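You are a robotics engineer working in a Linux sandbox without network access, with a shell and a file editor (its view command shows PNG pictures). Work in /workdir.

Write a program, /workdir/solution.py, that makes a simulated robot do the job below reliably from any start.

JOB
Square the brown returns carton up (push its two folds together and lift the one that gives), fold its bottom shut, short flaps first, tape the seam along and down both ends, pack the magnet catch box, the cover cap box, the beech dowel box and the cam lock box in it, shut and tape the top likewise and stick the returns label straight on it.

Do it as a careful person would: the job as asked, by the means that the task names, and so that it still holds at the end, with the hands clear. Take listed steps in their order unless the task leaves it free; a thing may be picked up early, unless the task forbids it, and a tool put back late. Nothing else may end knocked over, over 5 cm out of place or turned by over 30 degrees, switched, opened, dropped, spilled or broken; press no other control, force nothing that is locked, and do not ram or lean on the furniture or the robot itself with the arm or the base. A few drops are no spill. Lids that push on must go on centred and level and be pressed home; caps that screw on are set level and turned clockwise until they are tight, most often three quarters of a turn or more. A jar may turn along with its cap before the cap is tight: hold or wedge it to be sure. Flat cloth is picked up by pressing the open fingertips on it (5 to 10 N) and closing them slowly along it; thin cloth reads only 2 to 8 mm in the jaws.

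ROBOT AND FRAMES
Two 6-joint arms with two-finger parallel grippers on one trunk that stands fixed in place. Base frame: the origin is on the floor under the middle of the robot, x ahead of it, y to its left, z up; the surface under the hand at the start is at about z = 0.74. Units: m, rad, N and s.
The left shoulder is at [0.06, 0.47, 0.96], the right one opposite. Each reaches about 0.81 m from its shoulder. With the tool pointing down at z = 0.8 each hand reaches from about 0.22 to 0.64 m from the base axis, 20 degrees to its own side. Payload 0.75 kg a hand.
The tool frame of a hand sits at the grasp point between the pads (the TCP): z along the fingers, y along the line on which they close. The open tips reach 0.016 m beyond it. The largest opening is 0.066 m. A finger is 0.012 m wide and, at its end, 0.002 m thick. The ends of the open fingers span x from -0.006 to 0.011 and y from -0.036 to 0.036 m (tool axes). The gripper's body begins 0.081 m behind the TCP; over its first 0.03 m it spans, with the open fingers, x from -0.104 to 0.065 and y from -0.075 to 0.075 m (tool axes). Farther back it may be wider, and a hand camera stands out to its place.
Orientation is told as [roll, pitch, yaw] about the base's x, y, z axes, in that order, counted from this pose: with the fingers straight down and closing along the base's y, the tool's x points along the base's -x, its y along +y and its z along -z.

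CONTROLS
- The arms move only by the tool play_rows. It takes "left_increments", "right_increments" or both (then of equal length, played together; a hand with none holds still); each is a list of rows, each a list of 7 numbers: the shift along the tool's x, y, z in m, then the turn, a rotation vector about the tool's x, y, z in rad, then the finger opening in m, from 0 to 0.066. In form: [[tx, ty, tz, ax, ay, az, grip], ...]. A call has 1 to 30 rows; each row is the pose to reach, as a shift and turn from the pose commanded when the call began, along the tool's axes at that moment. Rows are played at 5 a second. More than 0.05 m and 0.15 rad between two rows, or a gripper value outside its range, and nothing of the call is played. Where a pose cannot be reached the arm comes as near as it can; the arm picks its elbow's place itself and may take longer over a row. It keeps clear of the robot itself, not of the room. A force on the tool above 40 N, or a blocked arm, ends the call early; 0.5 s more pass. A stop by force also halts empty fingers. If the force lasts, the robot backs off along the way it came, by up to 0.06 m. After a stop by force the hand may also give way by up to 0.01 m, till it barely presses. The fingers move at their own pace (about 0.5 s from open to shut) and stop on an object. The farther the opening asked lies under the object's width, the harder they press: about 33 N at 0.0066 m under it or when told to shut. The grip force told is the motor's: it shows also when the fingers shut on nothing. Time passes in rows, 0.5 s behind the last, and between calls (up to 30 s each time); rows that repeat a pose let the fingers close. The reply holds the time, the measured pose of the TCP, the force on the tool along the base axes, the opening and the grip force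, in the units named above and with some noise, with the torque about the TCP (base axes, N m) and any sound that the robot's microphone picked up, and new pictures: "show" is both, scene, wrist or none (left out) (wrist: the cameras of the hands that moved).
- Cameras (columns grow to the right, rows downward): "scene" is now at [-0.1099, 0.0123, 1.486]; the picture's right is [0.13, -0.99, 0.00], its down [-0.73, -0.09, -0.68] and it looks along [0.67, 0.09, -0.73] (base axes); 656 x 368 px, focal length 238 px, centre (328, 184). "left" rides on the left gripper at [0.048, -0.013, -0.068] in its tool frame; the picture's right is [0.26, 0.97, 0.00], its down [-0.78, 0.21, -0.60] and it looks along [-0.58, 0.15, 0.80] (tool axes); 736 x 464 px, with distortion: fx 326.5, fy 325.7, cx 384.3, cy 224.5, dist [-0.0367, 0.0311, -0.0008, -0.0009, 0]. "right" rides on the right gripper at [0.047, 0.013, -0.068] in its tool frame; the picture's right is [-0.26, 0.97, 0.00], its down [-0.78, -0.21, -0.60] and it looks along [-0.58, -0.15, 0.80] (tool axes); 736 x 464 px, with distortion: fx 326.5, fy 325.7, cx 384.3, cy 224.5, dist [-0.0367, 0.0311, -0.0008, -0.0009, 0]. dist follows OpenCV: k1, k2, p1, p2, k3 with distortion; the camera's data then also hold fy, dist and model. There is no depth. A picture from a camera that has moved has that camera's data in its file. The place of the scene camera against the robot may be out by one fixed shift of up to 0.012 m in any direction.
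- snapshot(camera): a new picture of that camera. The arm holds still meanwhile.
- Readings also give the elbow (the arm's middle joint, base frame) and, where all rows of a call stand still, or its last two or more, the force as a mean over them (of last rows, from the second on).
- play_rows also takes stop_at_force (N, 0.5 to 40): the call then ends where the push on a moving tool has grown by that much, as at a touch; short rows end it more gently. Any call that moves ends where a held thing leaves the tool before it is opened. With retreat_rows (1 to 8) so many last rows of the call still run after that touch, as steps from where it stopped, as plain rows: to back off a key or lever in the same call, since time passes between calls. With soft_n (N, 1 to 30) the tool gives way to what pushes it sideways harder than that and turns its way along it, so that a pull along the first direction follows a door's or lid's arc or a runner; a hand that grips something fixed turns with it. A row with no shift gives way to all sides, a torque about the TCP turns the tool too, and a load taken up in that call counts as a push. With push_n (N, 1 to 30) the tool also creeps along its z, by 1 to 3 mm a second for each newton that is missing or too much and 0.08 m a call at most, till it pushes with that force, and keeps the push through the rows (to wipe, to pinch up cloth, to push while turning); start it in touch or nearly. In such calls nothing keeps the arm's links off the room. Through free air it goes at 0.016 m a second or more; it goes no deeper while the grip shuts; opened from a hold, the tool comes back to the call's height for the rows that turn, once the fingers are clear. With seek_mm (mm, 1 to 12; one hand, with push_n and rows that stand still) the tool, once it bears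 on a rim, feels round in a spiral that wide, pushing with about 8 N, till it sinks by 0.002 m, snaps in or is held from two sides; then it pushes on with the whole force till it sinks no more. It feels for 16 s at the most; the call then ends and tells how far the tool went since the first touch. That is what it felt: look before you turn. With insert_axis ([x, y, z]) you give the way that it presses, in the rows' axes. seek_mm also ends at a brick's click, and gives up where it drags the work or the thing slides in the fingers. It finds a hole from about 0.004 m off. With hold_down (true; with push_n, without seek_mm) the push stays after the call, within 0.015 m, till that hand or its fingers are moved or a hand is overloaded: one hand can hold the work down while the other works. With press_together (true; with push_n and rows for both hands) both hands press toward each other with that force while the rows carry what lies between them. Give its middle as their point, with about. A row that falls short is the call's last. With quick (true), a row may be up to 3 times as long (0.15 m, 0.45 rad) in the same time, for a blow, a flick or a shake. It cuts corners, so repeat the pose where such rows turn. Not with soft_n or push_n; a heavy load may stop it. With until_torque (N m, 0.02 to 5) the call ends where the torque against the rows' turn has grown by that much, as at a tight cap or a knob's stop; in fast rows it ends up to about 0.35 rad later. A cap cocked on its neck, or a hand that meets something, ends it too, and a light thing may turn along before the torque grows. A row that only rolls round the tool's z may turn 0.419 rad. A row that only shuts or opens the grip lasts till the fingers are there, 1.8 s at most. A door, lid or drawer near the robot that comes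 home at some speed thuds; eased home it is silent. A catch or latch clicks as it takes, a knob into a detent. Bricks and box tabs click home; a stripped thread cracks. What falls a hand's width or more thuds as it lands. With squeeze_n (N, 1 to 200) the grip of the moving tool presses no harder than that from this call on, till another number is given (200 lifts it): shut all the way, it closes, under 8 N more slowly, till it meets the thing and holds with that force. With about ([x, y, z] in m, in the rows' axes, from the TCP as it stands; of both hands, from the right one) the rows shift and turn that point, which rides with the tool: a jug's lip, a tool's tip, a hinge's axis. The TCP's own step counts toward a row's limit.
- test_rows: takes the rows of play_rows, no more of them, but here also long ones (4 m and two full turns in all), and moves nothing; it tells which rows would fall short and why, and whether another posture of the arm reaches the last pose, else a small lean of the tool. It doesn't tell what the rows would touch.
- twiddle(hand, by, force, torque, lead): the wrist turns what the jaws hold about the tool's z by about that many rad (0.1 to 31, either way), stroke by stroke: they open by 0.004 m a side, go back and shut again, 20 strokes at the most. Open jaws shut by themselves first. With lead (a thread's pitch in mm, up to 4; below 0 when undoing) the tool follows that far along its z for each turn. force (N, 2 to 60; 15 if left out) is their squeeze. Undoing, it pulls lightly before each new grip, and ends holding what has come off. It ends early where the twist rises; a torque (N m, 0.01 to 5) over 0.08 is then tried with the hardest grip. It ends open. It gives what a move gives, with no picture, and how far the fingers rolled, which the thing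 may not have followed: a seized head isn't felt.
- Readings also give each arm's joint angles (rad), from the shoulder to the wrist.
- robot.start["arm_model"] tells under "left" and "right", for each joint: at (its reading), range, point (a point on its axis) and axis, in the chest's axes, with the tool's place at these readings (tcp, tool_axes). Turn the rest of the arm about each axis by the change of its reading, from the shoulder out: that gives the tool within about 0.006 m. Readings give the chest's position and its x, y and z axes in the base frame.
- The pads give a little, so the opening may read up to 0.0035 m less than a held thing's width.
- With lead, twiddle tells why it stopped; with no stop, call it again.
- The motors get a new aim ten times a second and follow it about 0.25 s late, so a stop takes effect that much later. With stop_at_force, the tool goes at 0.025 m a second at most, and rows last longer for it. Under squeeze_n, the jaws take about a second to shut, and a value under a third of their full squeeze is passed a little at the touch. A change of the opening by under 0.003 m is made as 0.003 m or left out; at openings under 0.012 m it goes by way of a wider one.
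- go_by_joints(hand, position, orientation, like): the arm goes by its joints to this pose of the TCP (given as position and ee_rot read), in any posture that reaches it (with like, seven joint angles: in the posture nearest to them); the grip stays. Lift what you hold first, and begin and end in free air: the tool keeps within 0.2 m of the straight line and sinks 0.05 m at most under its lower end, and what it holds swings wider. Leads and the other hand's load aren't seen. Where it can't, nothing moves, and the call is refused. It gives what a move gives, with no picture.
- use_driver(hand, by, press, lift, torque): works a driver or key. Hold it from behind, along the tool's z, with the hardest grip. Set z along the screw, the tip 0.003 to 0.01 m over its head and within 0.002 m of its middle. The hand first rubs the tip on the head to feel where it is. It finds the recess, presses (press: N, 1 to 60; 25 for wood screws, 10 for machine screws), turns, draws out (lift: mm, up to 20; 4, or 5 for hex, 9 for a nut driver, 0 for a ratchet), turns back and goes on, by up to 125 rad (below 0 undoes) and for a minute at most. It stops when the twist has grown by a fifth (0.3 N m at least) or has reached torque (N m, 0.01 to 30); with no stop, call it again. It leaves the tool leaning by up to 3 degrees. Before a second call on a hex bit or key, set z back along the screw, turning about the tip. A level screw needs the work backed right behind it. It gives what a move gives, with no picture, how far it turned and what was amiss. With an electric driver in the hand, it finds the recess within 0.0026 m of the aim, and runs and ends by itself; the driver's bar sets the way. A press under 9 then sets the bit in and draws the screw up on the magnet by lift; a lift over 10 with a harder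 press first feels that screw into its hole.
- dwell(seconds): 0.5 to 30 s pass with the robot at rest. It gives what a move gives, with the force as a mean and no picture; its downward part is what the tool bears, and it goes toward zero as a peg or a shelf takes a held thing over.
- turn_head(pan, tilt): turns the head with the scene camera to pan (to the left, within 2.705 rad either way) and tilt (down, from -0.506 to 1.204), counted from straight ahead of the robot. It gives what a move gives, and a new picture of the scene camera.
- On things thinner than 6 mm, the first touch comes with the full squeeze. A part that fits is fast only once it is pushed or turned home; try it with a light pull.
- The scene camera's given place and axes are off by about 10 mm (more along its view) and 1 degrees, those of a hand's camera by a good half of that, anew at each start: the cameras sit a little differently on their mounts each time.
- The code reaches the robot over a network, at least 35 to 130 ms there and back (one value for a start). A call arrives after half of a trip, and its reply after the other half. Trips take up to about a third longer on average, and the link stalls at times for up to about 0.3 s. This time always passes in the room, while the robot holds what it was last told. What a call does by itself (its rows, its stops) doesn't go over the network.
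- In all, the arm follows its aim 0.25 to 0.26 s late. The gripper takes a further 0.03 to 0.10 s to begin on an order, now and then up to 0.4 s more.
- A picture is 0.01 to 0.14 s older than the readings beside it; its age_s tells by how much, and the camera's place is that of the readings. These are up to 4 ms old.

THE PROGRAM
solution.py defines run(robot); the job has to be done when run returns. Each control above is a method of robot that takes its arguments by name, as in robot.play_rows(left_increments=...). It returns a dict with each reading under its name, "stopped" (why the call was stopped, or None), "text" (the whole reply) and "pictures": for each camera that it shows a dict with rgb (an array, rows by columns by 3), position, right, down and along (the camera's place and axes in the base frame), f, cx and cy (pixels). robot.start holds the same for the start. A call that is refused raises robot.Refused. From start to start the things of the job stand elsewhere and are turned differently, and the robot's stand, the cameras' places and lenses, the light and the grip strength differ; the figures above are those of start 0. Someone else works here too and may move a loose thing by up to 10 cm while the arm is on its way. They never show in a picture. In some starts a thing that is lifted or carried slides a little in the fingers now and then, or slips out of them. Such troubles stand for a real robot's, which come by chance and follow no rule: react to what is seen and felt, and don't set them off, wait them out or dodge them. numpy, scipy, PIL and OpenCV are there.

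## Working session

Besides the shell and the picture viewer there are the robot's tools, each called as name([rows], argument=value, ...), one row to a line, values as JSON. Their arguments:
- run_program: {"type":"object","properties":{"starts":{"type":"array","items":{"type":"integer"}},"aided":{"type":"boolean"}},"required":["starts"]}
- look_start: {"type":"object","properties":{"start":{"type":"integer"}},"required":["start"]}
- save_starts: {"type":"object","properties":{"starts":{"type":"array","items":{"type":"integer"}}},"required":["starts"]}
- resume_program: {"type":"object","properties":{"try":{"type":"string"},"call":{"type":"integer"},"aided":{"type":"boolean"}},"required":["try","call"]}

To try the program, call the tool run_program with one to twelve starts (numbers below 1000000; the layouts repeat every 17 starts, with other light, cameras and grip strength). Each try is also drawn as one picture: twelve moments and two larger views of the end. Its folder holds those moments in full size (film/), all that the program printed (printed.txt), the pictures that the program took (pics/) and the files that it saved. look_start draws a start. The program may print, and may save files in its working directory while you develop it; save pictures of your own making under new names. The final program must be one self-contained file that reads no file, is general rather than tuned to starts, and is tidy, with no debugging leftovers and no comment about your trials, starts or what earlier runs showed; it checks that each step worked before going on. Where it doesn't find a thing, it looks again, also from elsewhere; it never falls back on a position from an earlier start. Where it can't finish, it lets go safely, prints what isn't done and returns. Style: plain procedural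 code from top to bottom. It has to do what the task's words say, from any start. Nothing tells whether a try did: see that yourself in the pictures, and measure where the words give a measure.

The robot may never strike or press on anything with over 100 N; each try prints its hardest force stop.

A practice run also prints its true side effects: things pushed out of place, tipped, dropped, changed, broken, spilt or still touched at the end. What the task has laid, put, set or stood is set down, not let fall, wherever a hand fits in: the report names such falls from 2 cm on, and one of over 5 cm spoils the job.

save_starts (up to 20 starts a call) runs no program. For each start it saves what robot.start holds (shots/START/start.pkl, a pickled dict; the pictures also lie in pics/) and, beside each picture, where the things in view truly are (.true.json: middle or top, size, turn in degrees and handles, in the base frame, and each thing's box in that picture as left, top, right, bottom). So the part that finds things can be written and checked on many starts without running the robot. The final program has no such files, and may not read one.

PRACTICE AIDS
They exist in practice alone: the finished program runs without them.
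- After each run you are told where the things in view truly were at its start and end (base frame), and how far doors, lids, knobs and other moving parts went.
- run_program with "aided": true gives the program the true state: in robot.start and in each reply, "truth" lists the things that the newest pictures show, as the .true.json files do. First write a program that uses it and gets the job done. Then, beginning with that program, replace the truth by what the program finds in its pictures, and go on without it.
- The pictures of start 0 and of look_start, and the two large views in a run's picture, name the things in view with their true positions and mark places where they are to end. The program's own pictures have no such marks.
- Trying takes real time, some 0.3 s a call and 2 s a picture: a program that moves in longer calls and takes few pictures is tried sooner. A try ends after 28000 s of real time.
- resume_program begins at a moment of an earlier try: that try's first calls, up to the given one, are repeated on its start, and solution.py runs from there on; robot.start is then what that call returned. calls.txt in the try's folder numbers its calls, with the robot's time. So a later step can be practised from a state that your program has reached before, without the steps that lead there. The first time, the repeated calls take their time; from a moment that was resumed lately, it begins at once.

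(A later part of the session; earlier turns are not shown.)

```bash
cd /workdir; cat src/a_core.py
```

```text
"""Squares up, packs, tapes and labels the returns carton with two arms.

Poses are 4 x 4 matrices in the base frame; lengths are in metres and angles in degrees, joint angles in radians.
"""
import math
from types import SimpleNamespace

import cv2
import numpy as np
from scipy.ndimage import map_coordinates
from scipy.spatial.transform import Rotation

X, Y, Z = np.eye(3)
TABLE = 0.74


class Trouble(Exception):
    """A step could not be done."""


# ---------------------------------------------------------------- geometry

def vec(*values):
    return np.array(values, float)


def unit(v):
    return np.asarray(v, float) / np.linalg.norm(v)


def pose(position, axes=np.eye(3)):
    T = np.eye(4)
    T[:3, :3], T[:3, 3] = axes, position
    return T


def shift(x=0.0, y=0.0, z=0.0):
    return pose((x, y, z))


def spin(axis, degrees):
    return pose((0, 0, 0), cv2.Rodrigues(unit(axis) * math.radians(degrees))[0])


def nudge(twist):
    """The pose of a shift and a rotation vector, given as six numbers."""
    return pose(twist[:3], cv2.Rodrigues(np.array(twist[3:6], float))[0])


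def twist_of(T):
    return np.r_[T[:3, 3], Rotation.from_matrix(T[:3, :3]).as_rotvec()]


def inverse(T):
    return pose(-T[:3, :3].T @ T[:3, 3], T[:3, :3].T)


def put(T, points):
    return np.asarray(points, float) @ T[:3, :3].T + T[:3, 3]


def blend(A, B, part):
    return A @ nudge(twist_of(inverse(A) @ B) * part)


def on_table(x, y, yaw):
    return shift(x, y, TABLE) @ spin(Z, yaw)


def yaw_of(T):
    return math.degrees(math.atan2(T[1, 0], T[0, 0]))


def wrap(degrees, period=360.0):
    return (degrees + period / 2) % period - period / 2


def solve(misfit, sizes, tolerance, rounds=1):
    """The unknowns, of about these sizes, that make the misfits least, and the weights of that finding.

    Misfits well over the tolerance count little.
    """
    x = np.zeros(len(sizes))
    for _ in range(rounds):
        here = misfit(x * sizes)
        slope = np.column_stack([(misfit((x + step) * sizes) - here) / 1e-3 for step in 1e-3 * np.eye(len(x))])
        change = np.zeros(len(x))
        for ease in (4, 2, 1, 1, 1, 1):
            trust = 1 / (1 + ((here + slope @ change) / (ease * tolerance)) ** 2)
            weights = slope.T @ (slope * trust[:, None]) + np.eye(len(x))
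            change = -np.linalg.solve(weights, slope.T @ (trust * here) + x)
        x += change
    return x * sizes, weights / np.outer(sizes, sizes)


# ---------------------------------------------------------------- the arms

UPPER_ARM = vec(0.0595, 0.0, 0.3)
FOREARM, HAND, TIP = 0.3, 0.2, 0.016
OPEN = 0.066
JOINT_LOW = vec(-3.054, -1.815, 0.035, -3.054, -1.832, -3.054)
JOINT_HIGH = vec(3.054, 1.221, 3.106, 3.054, 2.199, 3.054)
STIFFNESS = vec(160.0, 120.0, 230.0, 100.0, 100.0, 20.0)
DOWN = spin(Y, 180)


def new_arm(name, side):
    return SimpleNamespace(name=name, side=side, shoulder=vec(0.06, 0.47 * side, 0.96), error=np.zeros(15),
                           grip=OPEN, push=np.zeros(3), load=(0.0, np.zeros(3)), drag=np.zeros(6), trim=np.zeros(6),
                           held=np.zeros((0, 3)))


LEFT, RIGHT = new_arm("left", 1), new_arm("right", -1)
ARMS = (LEFT, RIGHT)
JOB = SimpleNamespace(robot=None, blocks={})


def chain(arm, q):
    """A point on each joint's axis, the axes, and the tool's pose as the motors would read it at joint angles q."""
    R, p = np.eye(3), arm.shoulder
    points, axes = [], []
    for joint, link in enumerate((0 * Z, UPPER_ARM, FOREARM * Z, 0 * Z, 0 * Z, HAND * Z)):
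        axis = Y if joint in (1, 2, 4) else -arm.side * Z
        points.append(p)
        axes.append(R @ axis)
        R = R @ cv2.Rodrigues(axis * q[joint])[0]
        p = p + R @ link
    return np.array(points), np.array(axes), pose(p, R)


def tool_at(arm, q, error=None):
    """Where the tool truly is at readings q. The error holds six joint offsets, a shoulder shift and a camera twist."""
    error = arm.error if error is None else error
    return pose(error[6:9]) @ chain(arm, q + error[:6])[2]


def postures(arm, T):
    """The readings, for both ways of bending the wrist, at which the tool truly has pose T."""
    wrist = T[:3, 3] - HAND * T[:3, 2] - arm.shoulder - arm.error[6:9]
    upper, crook = np.linalg.norm(UPPER_ARM), math.atan2(UPPER_ARM[0], UPPER_ARM[2])
    cosine = (wrist @ wrist - upper ** 2 - FOREARM ** 2) / (2 * upper * FOREARM)
    if abs(cosine) > 1:
        return []
    waist, bend = math.atan2(wrist[1], wrist[0]), math.acos(cosine)
    lean = (math.atan2(math.hypot(wrist[0], wrist[1]), wrist[2])
            - math.atan2(FOREARM * math.sin(bend), upper + FOREARM * math.cos(bend)))
    M = (cv2.Rodrigues(Z * waist)[0] @ cv2.Rodrigues(Y * (lean + bend))[0]).T @ T[:3, :3]
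    found = []
    for way in (1, -1):
        roll, twirl = math.atan2(way * M[1, 2], way * M[0, 2]), math.atan2(way * M[2, 1], -way * M[2, 0])
        pitch = way * math.acos(np.clip(M[2, 2], -1, 1))
        found.append(vec(-arm.side * waist, lean - crook, bend + crook, -arm.side * roll, pitch, -arm.side * twirl)
                     - arm.error[:6])
    return found


def leeway(q):
    """How far the joints are from their limits and the elbow from being stretched."""
    return min(np.min(q - JOINT_LOW), np.min(JOINT_HIGH - q), q[2] - 0.35)


def posture_near(arm, T, near):
    found = postures(arm, T)
    return min(found, key=lambda q: np.abs(q - near).sum()) if found else None


def best_posture(arm, poses):
    """The leeway and the first posture of the best way to pass through the poses without flipping the wrist."""
    best = (-math.inf, None)
    for first in postures(arm, poses[0]):
        q, room = first, leeway(first)
        for T in poses[1:]:
            following = posture_near(arm, T, q)
            if following is None or np.abs(following - q).max() > 2.0:
                room = -math.inf
                break
            q, room = following, min(room, leeway(following))
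        if min(room, 0.3) > min(best[0], 0.3):
            best = (room, first)
    return best


def lag(arm, q):
    """By how much the command has to lead readings q against gravity, joint friction and the wanted push."""
    points, axes, T = chain(arm, q)
    shoulder, elbow, wrist = points[0], points[2], points[3]
    masses = ((1, 0.8, 0.2 * shoulder + 0.8 * elbow), (2, 0.8, 0.4 * elbow + 0.6 * wrist),
              (4, 0.75, wrist + 0.07 * T[:3, 2]), (5, 0.1, put(T, (-0.08, 0, -0.125))))

    def torque(force, point):
        return np.sum(axes * np.cross(point - points, force), axis=1)

    weight = sum(torque(-9.8 * mass * Z, point)[1] for _, mass, point in masses)
    sag = vec(0, -0.0035 - 0.00275 * weight, -0.0055, 0, 0, 0)
    friction = vec(0.0035, 0.0075 + 0.00155 * abs(weight), 0.0095, 0.006, 0.006, 0.006)
    effort = torque(arm.push, T[:3, 3]) + torque(9.8 * arm.load[0] * Z, put(T, arm.load[1]))
    return sag + 0.9 * friction * arm.drag + effort / STIFFNESS + arm.trim


def take(reply):
    """Notes the readings of a reply."""
    for arm in ARMS:
        arm.q = np.delete(np.array(reply[arm.name + "_joint angles"], float), 2)
        arm.pose = tool_at(arm, arm.q)
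        arm.force = np.array(reply[arm.name + "_force"], float)
        arm.torque = np.array(reply[arm.name + "_torque"], float)  #D
        arm.width = reply[arm.name + "_gripper_width"]
    return reply


def rest_where_it_is(arm):
    arm.trim, arm.drag, arm.push = np.zeros(6), np.zeros(6), np.zeros(3)
    arm.aim, arm.goal, arm.sent = arm.q, arm.pose, chain(arm, arm.q + lag(arm, arm.q))[2]


def commands_for(arm, poses, push):
    """The commanded poses that bring the tool through the poses, while its push changes evenly to the given one."""
    commands, first_push = [], arm.push
    for count, T in enumerate(poses, 1):
        q = posture_near(arm, T, arm.aim)
        if q is None or leeway(q) < 0 or np.abs(q - arm.aim).max() > 1.0:
            raise Trouble(f"the {arm.name} arm cannot reach {T[:3, 3].round(3)}")
        arm.drag = np.clip(arm.drag + (q - arm.aim) / 0.0015, -1, 1)
        arm.trim = arm.trim * np.exp(-np.abs(q - arm.aim).max() / 0.3)
        arm.push = first_push + (push - first_push) * count / len(poses)
        arm.aim, arm.goal = q, T
        commands.append(chain(arm, q + lag(arm, q))[2])
    return commands


def send(arms, tracks, **options):
    """Plays one list of commanded poses for each arm, with rows put in where a step is too long."""
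    rows, last = [], [arm.sent for arm in arms]
    for row in zip(*tracks):
        steps = [twist_of(inverse(A) @ B) for A, B in zip(last, row)]
        parts = max(int(max(np.linalg.norm(s[:3]) / 0.048, np.linalg.norm(s[3:]) / 0.145)) + 1 for s in steps)
        rows += [[blend(A, B, k / parts) for A, B in zip(last, row)] for k in range(1, parts + 1)]
        last = row
    for first in range(0, len(rows), 30):
        batch = rows[first:first + 30]
        increments = {arm.name + "_increments": [[*map(float, twist_of(inverse(arm.sent) @ row[k])), float(arm.grip)]
                                                 for row in batch] for k, arm in enumerate(arms)}
        reply = take(JOB.robot.play_rows(**increments, **options))
        for arm, T in zip(arms, batch[-1]):
            arm.sent = T
        trace(arms, reply)  #D
        if reply["stopped"]:
            for arm in arms:
                rest_where_it_is(arm)
            raise Trouble(reply["stopped"])


def glide(*legs, speed=0.12, **options):
    """Moves the arms together. Each leg is (arm, poses) or (arm, poses, push), with equally many poses."""
    arms = [leg[0] for leg in legs]
    tracks, last = [[] for _ in legs], [arm.goal for arm in arms]
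    for row in zip(*(leg[1] for leg in legs)):
        steps = [twist_of(inverse(A) @ B) for A, B in zip(last, row)]
        length = max(max(np.linalg.norm(s[:3]), 0.2 * np.linalg.norm(s[3:])) for s in steps)
        parts = max(1, math.ceil(length / (0.2 * speed) - 0.01))
        for track, A, B in zip(tracks, last, row):
            track += [blend(A, B, k / parts) for k in range(1, parts + 1)]
        last = row
    pushes = [leg[2] if len(leg) > 2 else leg[0].push for leg in legs]
    send(arms, [commands_for(*each) for each in zip(arms, tracks, pushes)], **options)


def move(arm, *poses, speed=0.12, push=None, **options):
    glide((arm, poses, arm.push if push is None else push), speed=speed, **options)


def set_grip(arm, opening, **options):
    arm.grip = opening
    send([arm], [[arm.sent]], **options)


def miss(arm):
    """From the tool's goal to where it is."""
    return arm.pose[:3, 3] - arm.goal[:3, 3]


def settle(*arms, within=0.001):
    """Trims the commands of arms in free air until their tools are at their goals."""
    for _ in range(3):
        off = [arm for arm in arms if np.linalg.norm(miss(arm)) > within or np.abs(arm.aim - arm.q).max() > 0.012]
        if not off:
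            return
        for arm in off:
            wanting = arm.aim - arm.q
            arm.drag = np.where(np.abs(wanting) > 0.0012, np.sign(wanting), arm.drag)
            arm.trim = arm.trim + np.where(np.abs(wanting) > 0.0012, 0.6 * wanting, 0)
        glide(*((arm, [arm.goal]) for arm in off))


def go_by_joints(arm, q, splits=2):
    """Goes straight in joint space, which may flip the wrist. A way that is refused is halved."""
    arm.drag, arm.trim, arm.push = np.clip((q - arm.q) / 0.01, -1, 1), np.zeros(6), np.zeros(3)
    command = chain(arm, q + lag(arm, q))[2]
    angles = Rotation.from_matrix(command[:3, :3] @ DOWN[:3, :3].T).as_euler("xyz")
    try:
        reply = take(JOB.robot.go_by_joints(hand=arm.name, position=command[:3, 3].tolist(), orientation=angles.tolist(),
                                            like=np.insert(q, 2, 0.0).tolist()))
    except JOB.robot.Refused:
        log("    refused", q.round(1))  #D
        if splits == 0:
            raise Trouble(f"the {arm.name} arm finds no way to {command[:3, 3].round(3)}")
        halfway = (arm.q + q) / 2
        halfway[4] = math.copysign(max(0.25, abs(halfway[4])), halfway[4])
        go_by_joints(arm, halfway, splits - 1)
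        return go_by_joints(arm, q, splits - 1)
    arm.aim, arm.goal, arm.sent = q, tool_at(arm, q), command
    trace([arm], reply)  #D
    if reply["stopped"]:
        rest_where_it_is(arm)
        raise Trouble(f"the {arm.name} arm was stopped on its way")


def fingers(tips, heading, lean, roll=0.0):
    """The pose with the fingertips at a place, leaning from straight down toward a heading.

    With no roll the fingers are side by side and the small camera is under them.
    """
    return pose(tips) @ spin(Z, heading) @ spin(Y, -lean) @ DOWN @ spin(Z, roll) @ shift(z=-TIP)
```

```bash
cd /workdir; cat src/b_see.py src/c_room.py
```

```text
# ---------------------------------------------------------------- pictures

def camera_pose(picture):
    left, _, right = np.linalg.svd(np.column_stack([picture["right"], picture["down"], picture["along"]]))
    return pose(picture["position"], left @ right)


def view_of(picture, camera):
    lens = np.array([[picture["f"], 0, picture["cx"]], [0, picture.get("fy", picture["f"]), picture["cy"]], [0, 0, 1.0]])
    return SimpleNamespace(rgb=np.asarray(picture["rgb"], np.float32), camera=camera, lens=lens,
                           distortion=np.array(picture.get("dist", np.zeros(5)), float))


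def eye_in_tool(arm, error=None):
    return arm.mount @ nudge((arm.error if error is None else error)[9:])


def look(arm=None):
    """A new picture of the arm's hand camera, or of the scene camera."""
    name = arm.name if arm else "scene"
    picture = JOB.robot.snapshot(camera=name)["pictures"][name]
    if arm is None:
        view = view_of(picture, camera_pose(picture) @ JOB.head_error)
    else:
        read = postures_as_read(arm, camera_pose(picture) @ inverse(arm.mount))
        view = view_of(picture, tool_at(arm, read) @ eye_in_tool(arm))
        view.q = read
    keep(view, name)  #D
    return view


def postures_as_read(arm, T):
    """The readings at which the motors tell pose T."""
    return posture_near(arm, pose(arm.error[6:9]) @ T, arm.q - arm.error[:6]) + arm.error[:6]


def project(view, points, camera=None):
    seen = put(inverse(view.camera if camera is None else camera), points)
    x, y = (seen[..., k] / np.maximum(seen[..., 2], 0.01) for k in (0, 1))
    k1, k2, p1, p2 = view.distortion[:4]
    r = np.minimum(x * x + y * y, 4.0)
    bulge = 1 + k1 * r + k2 * r * r
    flat = np.stack([x * bulge + 2 * p1 * x * y + p2 * (r + 2 * x * x), y * bulge + p1 * (r + 2 * y * y) + 2 * p2 * x * y], -1)
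    return flat * np.diag(view.lens)[:2] + view.lens[:2, 2]


def sample(image, pixels):
    """The image's values at the pixels, not a number outside it."""
    return map_coordinates(image, [pixels[..., 1], pixels[..., 0]], order=1, cval=np.nan)


def from_above(view, image, centre, half, height, step):
    """The image as seen from above on a level plane: rows run along x and columns along y. Also gives the places."""
    along = [centre[k] + np.arange(-half[k], half[k] + step / 2, step) for k in (0, 1)]
    places = np.stack([*np.meshgrid(*along, indexing="ij"), np.full((len(along[0]), len(along[1])), height)], -1)
    return sample(image, project(view, places)).astype(np.float32), places


def aiming(arm, eye, target, heading):
    """The tool's pose at which its camera looks from the eye at the target, with the picture's top toward a heading."""
    along = unit(np.subtract(target, eye))
    right = unit(np.cross(along, spin(Z, heading)[:3, 0]))
    return pose(eye, np.column_stack([right, np.cross(along, right), along])) @ inverse(eye_in_tool(arm))


def warmth(view):
    """Red less blue: high on card, negative on the blue table, near zero on the grey robot."""
    smooth = cv2.GaussianBlur(view.rgb, (0, 0), 0.7)
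    return smooth[..., 0] - smooth[..., 2]


def hue(view):
    """The same as a ratio, which shade does not change: about 1 on card and 0 on the table."""
    smooth = cv2.GaussianBlur(view.rgb, (0, 0), 0.7)
    ratio = np.log((smooth[..., 0] + 12) / (smooth[..., 2] + 12))
    blue = ratio[(ratio < -0.12) & (smooth[..., 2] > 50)]
    return (ratio - (np.median(blue) if blue.size > 500 else -0.35)) / 0.95


def outline(segments, spacing):
    """Points along the segments, and a point a little farther on for each."""
    points, ahead = [], []
    for start, end in np.asarray(segments, float):
        run = np.linspace(start, end, max(2, int(np.linalg.norm(end - start) / spacing)))
        points.append(run)
        ahead.append(run + 0.001 * unit(end - start))
    return np.concatenate(points), np.concatenate(ahead)


def normals_at(pixels, pixels_ahead):
    """Outward normals of an outline that runs anticlockwise as the camera sees it."""
    tangent = pixels_ahead - pixels
    tangent /= np.linalg.norm(tangent, axis=1, keepdims=True) + 1e-9
    return np.column_stack([-tangent[:, 1], tangent[:, 0]])


# ---------------------------------------------------------------- the flat carton, and calibration on it

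# The flat carton's frame lies under the middle of its lower long wall, with x along the folds and y to the left.
FLAT_MIDDLE = vec(0.0, -0.075, 0.012)
FLAT_EDGES = [((-0.1265, -0.050, 0.014), (-0.1265, -0.250, 0.014)), ((0.1265, -0.250, 0.014), (0.1265, -0.050, 0.014)),
              ((-0.1253, 0.100, 0.0077), (-0.1253, -0.040, 0.0126)), ((0.1253, -0.040, 0.0126), (0.1253, 0.100, 0.0077)),
              ((0.120, 0.1025, 0.0076), (0.055, 0.1025, 0.0076)), ((-0.055, 0.1025, 0.0076), (-0.120, 0.1025, 0.0076)),
              ((-0.120, -0.2524, 0.013), (-0.055, -0.2524, 0.013)), ((0.055, -0.2524, 0.013), (0.120, -0.2524, 0.013))]


def spot_flat_carton(view):
    """The flat carton's pose to a few millimetres, or None."""
    step = 0.004
    tone, places = from_above(view, hue(view), (0.44, -0.08), (0.34, 0.46), TABLE + 0.01, step)
    vote = np.nan_to_num((tone > 0.7) * 1.0 - (tone < 0.25)).astype(np.float32)
    grid = np.stack(np.meshgrid(*[np.arange(-60, 61) * step] * 2, indexing="ij"), -1)
    best = (0.0, None)
    for yaw in range(-60, 61, 2):
        beyond = np.max(np.abs(grid @ spin(Z, yaw)[:2, :2]) - (0.126, 0.178), axis=-1)
        inner, rim = (beyond < 0) & (beyond > -0.03), (beyond > 0) & (beyond < 0.012)
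        kernel = 0.3 * (beyond < 0) / np.sum(beyond < 0) + 0.3 * inner / inner.sum() - 0.4 * rim / rim.sum()
        score = cv2.filter2D(vote, -1, kernel.astype(np.float32), borderType=cv2.BORDER_CONSTANT)
        if score.max() > best[0]:
            x, y, _ = places[np.unravel_index(score.argmax(), score.shape)]
            best = (score.max(), on_table(x, y, yaw) @ shift(y=-FLAT_MIDDLE[1]))
    log("flat score", round(float(best[0]), 2))  #D
    return best[1] if best[0] > 0.6 else None


def card_edges(view, pixels, normals, reach, gap):
    """For each pixel the nearest way along its normal to where lit card ends and, within the gap, the table begins."""
    ways = np.arange(-reach - 3, reach + gap, 0.5)
    rays = pixels[:, None] + normals[:, None] * ways[:, None]
    warm, tone = sample(view.warmth, rays), sample(view.hue, rays)
    inside, count = 6, len(ways) - 6 - int(2 * gap)
    level = 0.45 * warm[:, :count]
    here, beyond = warm[:, inside:inside + count], warm[:, inside + 1:inside + 1 + count]
    table = np.lib.stride_tricks.sliding_window_view(tone < 0.25, int(2 * gap), axis=1).any(-1)[:, inside:inside + count]
    crossing = (here > level) & (beyond <= level) & (tone[:, :count] > 0.7) & (level > 12) & table
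    with np.errstate(divide="ignore", invalid="ignore"):
        found = np.where(crossing, ways[inside:inside + count] + 0.5 * (here - level) / (here - beyond), np.inf)
    return found[np.arange(len(found)), np.abs(found).argmin(axis=1)]


def sight_flat_carton(view, flat, reach):
    """Fits the flat carton's outline. Gives the camera's pose in the carton's frame and its weights, or None."""
    view.warmth, view.hue = warmth(view), hue(view)
    points, ahead = outline(FLAT_EDGES, 0.005)
    camera = inverse(flat) @ view.camera
    gap = max(4.0, 0.012 * view.lens[0, 0] / np.linalg.norm(camera[:3, 3] - FLAT_MIDDLE))
    for search in (reach, reach, reach / 2, reach / 4, 5, 3, 3):
        pixels = project(view, points, camera)
        normals = normals_at(pixels, project(view, ahead, camera))
        ways = card_edges(view, pixels, normals, search, gap)
        good = np.isfinite(ways)
        if good.sum() < 50:
            return None

        def misfit(twist):
            moved = project(view, points[good], camera @ nudge(twist)) - pixels[good]
            return np.sum(moved * normals[good], axis=1) - ways[good]

        change, weights = solve(misfit, np.repeat((0.03, 0.15), 3), search / 7)
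        left_over = np.median(np.abs(misfit(change)))
        camera = camera @ nudge(change)
    log("   sight", good.sum(), left_over.round(2))  #D
    if left_over > 0.5:
        return None
    spread = np.linalg.inv(weights) * 0.6 ** 2 + np.diag(np.repeat((0.0004, 0.0008), 3) ** 2)
    return camera, np.linalg.cholesky(np.linalg.inv(spread)).T


# Ahead, to the arm's own side, above the table, and the heading of the picture's top.
CALIBRATION_EYES = [(-0.10, 0.16, 0.30, 150), (0.04, 0.22, 0.27, 90), (0.10, 0.10, 0.30, 30), (-0.02, 0.04, 0.36, -20),
                    (-0.14, 0.00, 0.27, -100), (-0.08, 0.14, 0.36, -150), (-0.16, 0.02, 0.28, 170),
                    (0.00, 0.10, 0.28, 110), (-0.06, 0.26, 0.26, -60), (-0.12, 0.20, 0.33, 40)]
ERROR_SIZES = np.r_[np.radians([0.6, 0.3, 0.3, 1.5, 2.0, 1.5]), [0.003] * 3, [0.006] * 3, np.radians([0.5] * 3)]


def fit_errors(sights, head_sight, head, flat):
    """Sets both arms' errors and the scene camera's from the sights. Gives the carton's pose and each sight's misfit."""
    def unpack(x):
        return {"left": x[:15], "right": x[15:30]}, nudge(x[30:36]), flat @ shift(x[36], x[37]) @ nudge((0, 0, 0, 0, 0, x[38]))

    def misfits(x):
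        errors, head_error, carton = unpack(x)
        cameras = [tool_at(arm, q, errors[arm.name]) @ eye_in_tool(arm, errors[arm.name]) for arm, q, _ in sights]
        seen = [sight for _, _, sight in sights] + [head_sight]
        return np.array([weights @ twist_of(inverse(carton @ found) @ camera)
                         for camera, (found, weights) in zip(cameras + [head @ head_error], seen)])

    sizes = np.r_[ERROR_SIZES, ERROR_SIZES, [0.01] * 3, [0.015] * 3, 0.1, 0.1, 0.5]
    x = solve(lambda x: misfits(x).ravel(), sizes, 15.0, rounds=3)[0]
    errors, JOB.head_error, carton = unpack(x)
    for arm in ARMS:
        arm.error = errors[arm.name]
        arm.pose, arm.goal = tool_at(arm, arm.q), tool_at(arm, arm.aim)
    return carton, np.linalg.norm(misfits(x), axis=1)[:-1]


def find_flat_carton():
    """Looks with the scene camera. Gives the view, the carton's pose and the sight of it."""
    for _ in range(3):
        view = look()
        flat = spot_flat_carton(view)
        sight = None if flat is None else sight_flat_carton(view, flat, 8)
        if sight:
            return view, flat, sight
        JOB.robot.dwell(seconds=1.0)
    raise Trouble("the flat carton is not to be seen")


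def calibrate():
    """Finds the arms' and cameras' errors from views of the flat carton, and with them the carton's pose."""
    for _ in range(3):
        JOB.head_error = np.eye(4)
        before, flat, head_sight = find_flat_carton()
        middle, sights = put(flat, FLAT_MIDDLE), []
        for arm in ARMS:
            for ahead, aside, up, heading in CALIBRATION_EYES:
                eye = middle + vec(ahead, aside * arm.side, up)
                for _ in range(4):
                    room, posture = best_posture(arm, [aiming(arm, eye, middle, heading * arm.side)])
                    if room > 0.15:
                        swing(arm, tool_at(arm, posture), posture)
                        view = look(arm)
                        sight = sight_flat_carton(view, flat, 44)
                        sights += [(arm, view.q, sight)] if sight else []
                        break
                    eye[:2] += 0.05 * unit(arm.shoulder[:2] - eye[:2])
            park(arm)
        after = sight_flat_carton(look(), flat, 8)
        if not after or np.linalg.norm(put(inverse(after[0]), FLAT_MIDDLE) - put(inverse(head_sight[0]), FLAT_MIDDLE)) > 0.006:
            continue
        carton, misfit = fit_errors(sights, head_sight, before.camera, flat)
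        log("misfit", misfit.round(1))  #D
        sights = [sight for sight, size in zip(sights, misfit) if size < 8]
        if all(sum(sight[0] is arm for sight in sights) >= 5 for arm in ARMS):
            JOB.flat = fit_errors(sights, head_sight, before.camera, flat)[0] if len(sights) < len(misfit) else carton
            return
    raise Trouble("the cameras could not be calibrated on the flat carton")


def begin(robot):
    JOB.robot, JOB.head_error = robot, np.eye(4)
    take(robot.start)
    for arm in ARMS:
        rest_where_it_is(arm)
        arm.mount = inverse(arm.pose) @ camera_pose(robot.start["pictures"][arm.name])
    take(robot.turn_head(pan=0.0, tilt=0.95))
    park(LEFT, RIGHT)


# ---------------------------------------------------------------- room to move

def block(frame, low, high):
    """A box between two corners given in a frame."""
    low, high = np.asarray(low, float), np.asarray(high, float)
    return inverse(frame @ pose((low + high) / 2)), np.abs(high - low) / 2


def corners(low, high, count=2):
    return np.stack(np.meshgrid(*np.linspace(low, high, count).T, indexing="ij"), -1).reshape(-1, 3)


def distance(points, blocks):
    """From each point to the nearest of the blocks; negative inside."""
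    nearest = np.full(len(points), np.inf)
    for frame, half in blocks:
        beyond = np.abs(put(frame, points)) - half
        nearest = np.minimum(nearest, np.linalg.norm(np.maximum(beyond, 0), axis=1) + np.minimum(beyond.max(axis=1), 0))
    return nearest


# The rail, the motor, the wrist and the two cameras, in the tool's frame.
HAND_PARTS = [((-0.022, -0.075, -0.105), (0.022, 0.075, -0.081)), ((-0.03, -0.03, -0.14), (0.03, 0.03, -0.105)),
              ((-0.03, -0.03, -0.23), (0.03, 0.03, -0.14)), ((-0.104, -0.025, -0.145), (-0.03, 0.025, -0.105)),
              ((0.03, -0.03, -0.095), (0.065, 0.03, -0.07))]
HAND_POINTS = np.concatenate([corners(low, high, 3) for low, high in HAND_PARTS])
FINGER_POINTS = corners((0, -0.04, -0.04), (0, 0.04, TIP))
FURNITURE = [block(np.eye(4), (0.0, -2.0, 0.0), (2.0, 2.0, TABLE)), block(np.eye(4), (-1.0, -2.0, 0.0), (0.2, 2.0, 0.81)),
             block(np.eye(4), (0.67, -0.3, 0.0), (1.0, 0.3, 1.05)), block(np.eye(4), (-1.0, -0.2, 0.0), (-0.04, 0.2, 2.0))]


def arm_points(arm, q):
    """Points round the hand's body and the forearm, without the fingers."""
    joints, _, T = chain(arm, q + arm.error[:6])
    bone = np.linspace(joints[2], joints[3], 7)
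    return np.concatenate([put(T, HAND_POINTS), (bone[:, None] + 0.035 * np.r_[np.eye(3), -np.eye(3)]).reshape(-1, 3)])


def hand_blocks(T):
    return [block(T, low, high) for low, high in HAND_PARTS]


def obstacles(*besides):
    return FURNITURE + [each for name, each in JOB.blocks.items() if name not in besides]


def merit(arm, poses, blocks, first=None):
    """How well the arm can pass through the poses, from 1 (with ease) to under 0 (not at all), and its first posture."""
    best = (-math.inf, None)
    for start in postures(arm, poses[0]) if first is None else [first]:
        q, worst = start, 1.0
        for T in poses:
            before, q = q, posture_near(arm, T, q)
            if q is None or np.abs(q - before).max() > 1.2:
                worst = -math.inf
                break
            worst = min(worst, (leeway(q) - 0.03) / 0.3, (abs(q[4] + arm.error[4]) - 0.08) / 0.25)
            if worst > -1:
                worst = min(worst, (distance(arm_points(arm, q), blocks).min() - 0.003) / 0.025)
        best = max(best, (worst, start), key=lambda each: each[0])
    return best


def choose(arm, plans, blocks, what):
    """The plan, a list of poses, that the arm can follow best, and its first posture. Early plans are preferred."""
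    best = (0.0, None, None)
    for plan in plans:
        score, posture = merit(arm, plan, blocks)
        if score > best[0] + 0.05 * (best[1] is not None):
            best = (score, plan, posture)
        if best[0] > 0.9:
            break
    log("   choose", arm.name, what, round(best[0], 2))  #D
    if best[1] is None:
        raise Trouble(f"the {arm.name} arm finds no way to {what}")
    return best[1:]


def raised(T, height):
    return shift(z=height) @ T


def other_arm(arm):
    """Blocks round the other arm's hand, forearm and what it holds."""
    other = RIGHT if arm is LEFT else LEFT
    joints, axes, T = chain(other, other.q + other.error[:6])
    along = unit(joints[3] - joints[2])
    forearm = pose(joints[2], np.column_stack([np.cross(axes[2], along), axes[2], along]))
    blocks = hand_blocks(T) + [block(forearm, (-0.035, -0.035, 0), (0.035, 0.035, FOREARM))]
    return blocks + ([block(T, other.held.min(axis=0), other.held.max(axis=0))] if len(other.held) else [])


def clearance(arm, q, blocks):
    reaching = put(tool_at(arm, q), np.r_[FINGER_POINTS, arm.held])
    return distance(np.r_[arm_points(arm, q), reaching], blocks).min()


def route(arm, goal):
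    """Postures that lead to the goal clear of everything, by way of raised ones where need be."""
    def lifted(q, by):
        return np.clip(q - by * np.eye(6)[1], JOINT_LOW + 0.1, JOINT_HIGH - 0.1)

    blocks, start = obstacles() + other_arm(arm), arm.q
    ends = clearance(arm, start, blocks), clearance(arm, goal, blocks)
    ways = [[]] + [[lifted(q, by) for q in pair] for by in (0.2, 0.45, 0.8)
                   for pair in ([start], [goal], [(start + goal) / 2], [start, goal])]
    best = (-math.inf, None)
    for way in ways:
        stops = [start, *way, goal]
        path = np.concatenate([np.linspace(A, B, 2 + int(np.abs(B - A).max() / 0.12)) for A, B in zip(stops, stops[1:])])
        wanted = np.minimum(0.03, np.minimum(*(room + 0.04 * np.abs(path - q).max(axis=1)
                                               for room, q in zip(ends, (start, goal)))))
        spare = min(clearance(arm, q, blocks) - room for q, room in zip(path, wanted))
        best = max(best, (spare, stops[1:]), key=lambda each: each[0])
        if spare > -0.002:
            break
    if len(best[1]) > 1 or best[0] < -0.002: log("    route", len(best[1]), round(best[0], 3), np.round(ends, 3))  #D
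    return best[1]


def swing(arm, T, posture=None):
    """Goes to a pose through free air."""
    q = best_posture(arm, [T])[1] if posture is None else posture
    if q is None or leeway(q) < 0:
        raise Trouble(f"the {arm.name} arm cannot reach {T[:3, 3].round(3)}")
    for stop in route(arm, q):
        go_by_joints(arm, stop)


def parked(arm):
    return fingers((0.27, 0.42 * arm.side, 1.06), -20 * arm.side, 20)


def park(*arms):
    for arm in arms:
        swing(arm, parked(arm))



def go_above(arm, T, posture, height):
    """Swings to where the tool can come straight down to pose T and have the given posture there."""
    for z in np.linspace(0, height - T[2, 3], 6)[1:]:
        higher = posture_near(arm, raised(T, z), posture)
        if higher is None or leeway(higher) < 0.03 or np.abs(higher - posture).max() > 0.9:
            break
        posture = higher
    swing(arm, tool_at(arm, posture), posture)


def withdraw(arm, height):
    """Lifts the tool to a height, and toward its shoulder where it would not reach otherwise."""
    inward = unit((arm.shoulder - arm.goal[:3, 3]) * (1, 1, 0))
    for back in (0.0, 0.02, 0.04, 0.07, 0.1):
        T = pose(back * inward + max(0.0, height - arm.goal[2, 3]) * Z) @ arm.goal
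        q = posture_near(arm, T, arm.aim)
        if q is not None and leeway(q) > 0.05:
            return move(arm, T, speed=0.2)
```

```bash
cd /workdir; cat src/e_fold.py src/dev_tools.py dev/build.py dev/lib.py
```

```text
# ---------------------------------------------------------------- the carton

# A stand is a frame on the table under the carton's middle, with x along its length, toward the left hand.
LENGTH, WIDTH, CARD, FLAP = 0.21, 0.15, 0.004, 0.076
LONG_WALL, SHORT_WALL = 0.101, 0.094
UPRIGHT, LYING, UPSIDE_DOWN = 0, 90, 180
SEAM_HEADING = 135


def middle_height(roll):
    """The height of the carton's middle as it rests on the table, rolled about its length from upright."""
    up, across = math.cos(math.radians(roll)), abs(math.sin(math.radians(roll)))
    return across * (WIDTH / 2 + CARD) + abs(up) * (LONG_WALL / 2 + (CARD if up > 0 else FLAP))


def carton_at(stand, roll, lift=0.0):
    return stand @ shift(z=middle_height(roll) + lift) @ spin(X, roll)


def front_corner(point, heading, lean):
    """The leaning fingers' pose with the leading corners of their tips at a point."""
    return fingers(point, heading, lean) @ shift(x=0.006)


def break_open(flat, squeeze):
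    """Pushes the flat carton's two folds together and lifts the right one, which gives."""
    def left(gap, height):
        return flat @ front_corner((0, LENGTH / 2 + gap, 0.005 + height), -90, 25)

    def right(gap, height):
        return flat @ front_corner((-0.015, -LENGTH / 2 - WIDTH - gap, 0.006 + height), 90, 30)

    inward = flat[:3, 1]
    LEFT.grip, RIGHT.grip = OPEN, 0.015
    swing(LEFT, left(0.015, 0.08))
    swing(RIGHT, right(0.015, 0.08))
    glide((LEFT, [left(0.008, 0.03), left(0.006, 0)]), (RIGHT, [right(0.010, 0.03), right(0.006, 0)]), speed=0.06)
    glide((LEFT, [left(0, 0)], -3 * Z), (RIGHT, [right(0, 0)], -3 * Z), speed=0.02)
    glide((LEFT, [left(0, 0)] * 4, -4 * Z - 10 * inward), (RIGHT, [right(0, 0)] * 4, -3 * Z + 10 * inward))
    glide((LEFT, [left(0, 0)] * 3), (RIGHT, [right(0, 0.011)] * 3, 10 * inward), speed=0.03)
    glide((LEFT, [left(0, 0)] * 3, -5 * Z - squeeze * inward), (RIGHT, [right(0, 0.011)] * 3, squeeze * inward))
    glide((LEFT, [left(0, 0)]), (RIGHT, [right(-0.005, 0.045)]), speed=0.02)


def fold_grips(flat, angle, tilt, left_lean, right_lean):
    """Both hands' poses at the folds, with the carton opened to an angle and tilted up on its lower right edge."""
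    edge = vec(0, -LENGTH / 2, CARD + 0.003)
    left = edge + LENGTH * spin(X, tilt)[:3, 1] + 0.002 * Z
    right = edge - WIDTH * spin(X, tilt - angle)[:3, 1] - 0.015 * X
    return flat @ front_corner(left, -90, left_lean), flat @ front_corner(right, 90, right_lean)


# The opening angle, the tilt, the two hands' leans, the part of the way to the work place, and the squeeze.
SQUARING = [(18, 0, 25, 30, 0, 19), (35, 0.5, 25, 30, 0.05, 11), (60, 1, 30, 30, 0.55, 6), (85, 1, 42, 30, 1, 4),
            (105, 15, 50, 35, 1, 3), (137, 42, 60, 40, 1, 3.5), (105, 12, 50, 35, 1, 1.5), (90, 0, 44, 30, 1, 0)]


def square_up():
    """Opens the carton and presses it well past square, so that it springs back square."""
    flat = JOB.flat
    break_open(flat, 19)
    goal = on_table(*JOB.place, 10)
    for before, after in zip(SQUARING, SQUARING[1:]):
        grips = [fold_grips(blend(flat, goal, key[4]), *key[:4]) for key in np.linspace(before, after, 5)[1:]]
        along = after[5] * unit(put(grips[-1][0], TIP * Z) - put(grips[-1][1], TIP * Z))
        glide((LEFT, [grip[0] for grip in grips], -along), (RIGHT, [grip[1] for grip in grips], along), speed=0.06)
        if after[0] > 130:
            peek("over")  #D
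            take(JOB.robot.dwell(seconds=5))
        if after[0] > 89: peek("phi%d" % after[0])  #D
    away = [shift(*(0.02 * arm.side * goal[:3, 1] + 0.01 * Z)) @ arm.goal for arm in ARMS]
    glide(*((arm, [T]) for arm, T in zip(ARMS, away)), speed=0.05)
    glide((LEFT, [shift(y=0.03, z=0.15) @ away[0]]), (RIGHT, [raised(away[1], 0.06)]), speed=0.2)
    JOB.stand, JOB.roll = goal @ spin(Z, 90), LYING


def clasp(arm, carton, spot, bearing, tilt, twirl):
    """The open fingertips on the short wall at the arm's end, the hand tilted off the wall's normal toward a bearing."""
    normal, toward = arm.side * X, spin(X, bearing)[:3, 2]
    sine, cosine = math.sin(math.radians(tilt)), math.cos(math.radians(tilt))
    rocked = math.copysign(0.006, tilt) * (toward * (1 - cosine) + normal * sine)
    z, x = -normal * cosine - toward * sine, toward * cosine - normal * sine
    tips = normal * (LENGTH / 2 + CARD) + spot + rocked
    return carton @ pose(tips, np.column_stack([x, np.cross(z, x), z])) @ spin(Z, twirl) @ shift(z=-TIP)


def both(plans, part, squeeze=0.0, along=X, speed=0.08):
    """Takes both hands through a part of their plans, pressing toward each other."""
    glide(*((arm, plan[part], -squeeze * arm.side * along) for arm, plan in zip(ARMS, plans)), speed=speed)


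def carry(way, grips, squeeze):
    """Takes the carton between both hands by its short walls, in one of the grips, through a list of poses."""
    first, last = way[0][:3, 0], way[-1][:3, 0]
    plans = []
    for arm in ARMS:
        options = [[clasp(arm, carton, *grip) for carton in way] for grip in grips]
        options = [[pose(0.025 * arm.side * first) @ poses[0], *[poses[0]] * 3, *poses, *[poses[-1]] * 3,
                    pose(0.02 * arm.side * last) @ poses[-1], pose(0.025 * arm.side * last + 0.04 * Z) @ poses[-1]]
                   for poses in options]
        plan, posture = choose(arm, options, obstacles("carton"), "turn the carton")
        set_grip(arm, OPEN)
        go_above(arm, plan[0], posture, 1.0)
        plans.append(plan)
    both(plans, slice(0, 1), speed=0.12)
    both(plans, slice(1, 2), speed=0.03)
    both(plans, slice(2, 5), squeeze, first)
    peek("clasp")  #D
    both(plans, slice(5, -6), squeeze, last)
    peek("turned")  #D
    both(plans, slice(-6, -5), squeeze, last, 0.03)
    both(plans, slice(-5, -2))
    both(plans, slice(-2, None), speed=0.06)
    for arm in ARMS:
        withdraw(arm, 1.02)


def turn_carton(stand, roll):
    """Lifts the carton and sets it down on a stand after a quarter turn about its length."""
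    parts = np.linspace(0, 1, 13)
    way = [carton_at(blend(JOB.stand, stand, part), JOB.roll + (roll - JOB.roll) * part, 0.015) for part in parts]
    way = [carton_at(JOB.stand, JOB.roll), *way, carton_at(stand, roll)]
    up = sum(spin(X, -each)[:3, 2] for each in (JOB.roll, roll))
    carry(way, [(up * (0, 0.035, 0.005), offset - (JOB.roll + roll) / 2, 7, twirl)
                for offset in (45, -45, 30, -30, 0) for twirl in (180, 0)], 8)
    JOB.stand, JOB.roll = stand, roll


def swivel_carton(stand):
    """Slides the standing carton round on the table."""
    way = [carton_at(blend(JOB.stand, stand, part), JOB.roll) for part in np.linspace(0, 1, 9)]
    up = spin(X, -JOB.roll)[:3, 2]
    carry(way, [(0.03 * up, -JOB.roll, tilt, twirl) for tilt in (40, 50, 30) for twirl in (180, 0)], 3)
    JOB.stand = stand


def rim():
    """The frame amid the hinges of the long flaps that are uppermost."""
    return JOB.stand @ shift(z=middle_height(JOB.roll) + LONG_WALL / 2)


def hinge(arm, long):
    """The frame of the hinge on the arm's side, with x outward and z up."""
    if long:
        return rim() @ spin(Z, -90 * arm.side) @ shift(x=(WIDTH + CARD) / 2)
    return rim() @ spin(Z, 90 - 90 * arm.side) @ shift((LENGTH + CARD) / 2, 0, (SHORT_WALL - LONG_WALL) / 2)


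def on_flap(frame, angle, radius, skew, lean, roll, gap=0.0):
    """The fingertips on the outer face of a flap folded in by an angle."""
    return frame @ fingers(put(spin(Y, -angle), (CARD + gap, 0, radius)), 180 + skew, lean, roll)

# ---------------------------------------------------------------- development only
import pickle, time, base64, zlib, traceback
DEV = SimpleNamespace(calls=0, truth=[], n=0, log=None, tag="", clock=0.0, quiet=False, rows=[], names=[])
def log(*a):
    if DEV.log is None: DEV.log = open("log.txt", "w")
    print(*a, file=DEV.log, flush=True)
class Counted:
    def __init__(s, robot): s._r = robot
    def __getattr__(s, name):
        a = getattr(s._r, name)
        if name in ("start", "Refused"): return a
        def call(**kw):
            DEV.calls += 1
            r = a(**kw)
            if isinstance(r, dict):
                if r.get("truth") and name == "snapshot": DEV.truth = r["truth"]
                DEV.clock = r.get("clock", DEV.clock)
            return r
        return call
def fmt(v, k=1, d=1): return "[" + " ".join("%.*f" % (d, x * k) for x in v) + "]"
def trace(arms, reply):
    extra = [l for l in reply["text"].split("\n") if l and not l.startswith(("left", "right", "clock", "chest", "head", "stops so", "truth", "pictures"))]
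    for arm in arms:
        e = twist_of(pose(-arm.goal[:3, 3]) @ arm.pose @ inverse(pose((0, 0, 0), arm.goal[:3, :3])))
        log("    %d %s p%s e%s r%s f%s w%.1f q%s" % (DEV.calls, arm.name[0], fmt(put(arm.pose, TIP * Z), 1, 3), fmt(e[:3], 1000), fmt(np.degrees(e[3:])), fmt(arm.force, 1, 0), arm.width * 1000, fmt(arm.q, 1, 1)))
        c = postures_as_read(arm, arm.sent) if postures(arm, pose(arm.error[6:9]) @ arm.sent) else arm.q
        DEV.rows.append((DEV.calls, arm.name, arm.q, arm.aim, c, arm.force, arm.torque, arm.drag.copy(), arm.push.copy(), arm.load))
    if extra or reply["stopped"]: log("    !!", reply["stopped"], "|".join(extra)[:700])
def angles(tr):
    K, phi, flaps = true_carton()
    where = "" if K is None else "K%s x%s z%s" % (fmt(K[:3, 3], 1, 3), fmt(K[:3, 0], 1, 2), fmt(K[:3, 2], 1, 2))
    return "%s phi=%.1f " % (where, phi) + " ".join("%s=%.0f" % kv for kv in sorted(flaps.items()) if abs(kv[1]) > 1.5)
def keep(view, name):
    DEV.n += 1
    file = "v%03d%s_%s" % (DEV.n, name[0], DEV.tag)
    with open(file + ".pkl", "wb") as f:
        v = dict(vars(view)); v["rgb"] = view.rgb.astype(np.uint8)
        pickle.dump({"view": v, "pic": v, "truth": DEV.truth, "arms": [dict(vars(a)) for a in ARMS], "job": {k: x for k, x in vars(JOB).items() if k != "robot"}}, f)
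    log(" ", file, "t=%.0f" % DEV.clock, angles(DEV.truth) if name == "scene" else "")
def peek(tag, arm=None):
    old, DEV.tag = DEV.tag, tag
    v = look(arm); DEV.tag = old
    return v
def true(name):
    for t in DEV.truth:
        if t["name"] in (name, ("brown returns carton " + name).strip()): return t
def true_carton():
    """Tube frame (x to the left wall, y to the back wall, z to the top), wall angle, flap angles."""
    w = true("left wall") or true("right wall")
    phi = w["now"] if w else (180 - true("back wall")["now"] if true("back wall") else 90)
    s = vec(-math.cos(math.radians(phi)), math.sin(math.radians(phi)), 0); n = vec(s[1], -s[0], 0)
    mid = {"front": (-0.075 * s, -Y, 0.0505), "back": (0.075 * s, Y, 0.0505), "left": (0.105 * X, n, 0.047), "right": (-0.105 * X, -n, 0.047)}
    A, B, flaps = [], [], {}
    for k, (c, out, h) in mid.items():
        t = true("" if k == "front" else k + " wall")
        if t and "centre" in t: A.append(c + 0.002 * out); B.append(t["centre"])
        for e, sg in (("top", 1), ("bottom", -1)):
            t = true("%s %s flap" % (k, e))
            if t:
                p = c + 0.002 * out + sg * h * Z; f = math.radians(t["now"]); flaps[k[0] + e[0]] = t["now"]
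                A += [p, p + 0.038 * (sg * math.cos(f) * Z - math.sin(f) * out)]; B += [t["pivot"], t["centre"]]
    if len(A) < 4: return None, phi, flaps
    A, B = np.array(A), np.array(B, float)
    u, _, vt = np.linalg.svd((B - B.mean(0)).T @ (A - A.mean(0))); R = u @ np.diag([1, 1, np.linalg.det(u @ vt)]) @ vt
    return pose(B.mean(0) - R @ A.mean(0), R), phi, flaps
def true_flat():
    K, phi, _ = true_carton()
    c = put(K, 0.075 * vec(math.cos(math.radians(phi)), -math.sin(math.radians(phi)), 0))
    return on_table(c[0], c[1], yaw_of(K) - 90)
def checkpoint(name):
    DEV.tag = name
    log("==", name, "call", DEV.calls, "t=%.0f" % DEV.clock, "real %.0f" % (time.time() - DEV.t0))
    with open("ck_%s.pkl" % name, "wb") as f:
        pickle.dump({"name": name, "calls": DEV.calls, "arms": [dict(vars(a)) for a in ARMS], "job": {k: v for k, v in vars(JOB).items() if k != "robot"}}, f)
def dev_run(robot, steps):
    DEV.t0 = time.time()
    robot = Counted(robot)
    names = [s.__name__ for s in steps]
    if RESUME:
        ck = pickle.loads(zlib.decompress(base64.b64decode(RESUME)))
        for a, d in zip(ARMS, ck["arms"]): vars(a).update(d)
        vars(JOB).update(ck["job"]); JOB.robot = robot; DEV.calls = ck["calls"]
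        steps = steps[names.index(FIRST or ck["name"]):]
    else:
        begin(robot)
    try:
        for s in steps:
            checkpoint(s.__name__)
            s()
            if s.__name__ == LAST: break
        checkpoint("end")
    except Exception:
        log(traceback.format_exc()); print(traceback.format_exc()[-600:])
    with open("rows.pkl", "wb") as f: pickle.dump(DEV.rows, f)
def spy(arm, eye, target, low=0.79):
    best = None
    for h in range(0, 360, 15):
        T = aiming(arm, np.array(eye, float), target, h) @ np.eye(4)
        for roll in range(0, 360, 15):
            T = aiming(arm, np.array(eye, float), target, h); room, q = best_posture(arm, [T])
            z = min(put(T, p)[2] for p in ((0, 0.04, 0.016), (0, -0.04, 0.016), (0, 0.075, -0.09), (0, -0.075, -0.09), (-0.104, 0, -0.12), (0, 0, -0.2)))
            if z > low and room > 0.05 and (best is None or min(room, 0.3) + z > best[0]): best = (min(room, 0.3) + z, T, q)
            break
    if best is None: raise Trouble("no spy pose")
    swing(arm, best[1], best[2])
def true_stand():
    K, phi, _ = true_carton()
    x = K[:3, 0] if JOB.stand[:3, 0] @ K[:3, 0] > 0 else -K[:3, 0]
    return on_table(K[0, 3], K[1, 3], math.degrees(math.atan2(x[1], x[0])))
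def true_things():
    JOB.blocks = getattr(JOB, "blocks", {})
    for name, key, top in (("label feeder", "feeder", 0.076), ("returns board", "board", 0.046), ("red tape gun", "gun", 0.058)):
        t = true(name)
        if t: s = t["size"]; JOB.blocks[key] = block(on_table(*t["centre"][:2], t["yaw"]), (-s[0] / 2, -s[1] / 2, 0), (s[0] / 2, s[1] / 2, top))
"""build.py exp.py [-r ck.pkl] [-f first] [-l last]: dev build;  build.py --final: the clean program"""
import argparse,glob,pickle,base64,zlib,re
a=argparse.ArgumentParser();a.add_argument('exp',nargs='?');a.add_argument('-r');a.add_argument('-f');a.add_argument('-l');a.add_argument('--final',action='store_true');a.add_argument('-o',default='/workdir/solution.py')
a=a.parse_args()
parts=[f for f in sorted(glob.glob('/workdir/src/?_*.py'))]
s=''.join(open(f).read() for f in parts)
if a.final:
    s=''.join(l for l in s.splitlines(True) if not l.rstrip().endswith('#D'))
    s=re.sub(r'\n{4,}','\n\n\n',s).rstrip()+'\n'
else:
    ck=''
    if a.r:
        b=open(a.r,'rb').read();ck=base64.b64encode(zlib.compress(b)).decode();print('resume',a.r.split('/')[-2],'call',pickle.loads(b)['calls'])
    s+=open('/workdir/src/dev_tools.py').read()+'RESUME, FIRST, LAST = %r, %r, %r\n'%(ck,a.f,a.l)
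    s+=open(a.exp).read() if a.exp else 'def run(robot): dev_run(robot, [s for s, _ in STEPS])\n'
compile(s,'solution.py','exec');open(a.o,'w').write(s)
"""exec this to get the program's functions offline"""
import glob,pickle,sys
exec(''.join(open(f).read() for f in sorted(glob.glob('/workdir/src/?_*.py')))+open('/workdir/src/dev_tools.py').read())
DEV.log=sys.stdout
def load(f,state=True):
    d=pickle.load(open(f,'rb'))
    if state:
        for a,x in zip(ARMS,d['arms']): vars(a).update(x)
        vars(JOB).update(d['job']);DEV.truth=d.get('truth',[])
    if 'view' in d:
        v=SimpleNamespace(**d['view']);v.rgb=v.rgb.astype('float32');return v
```

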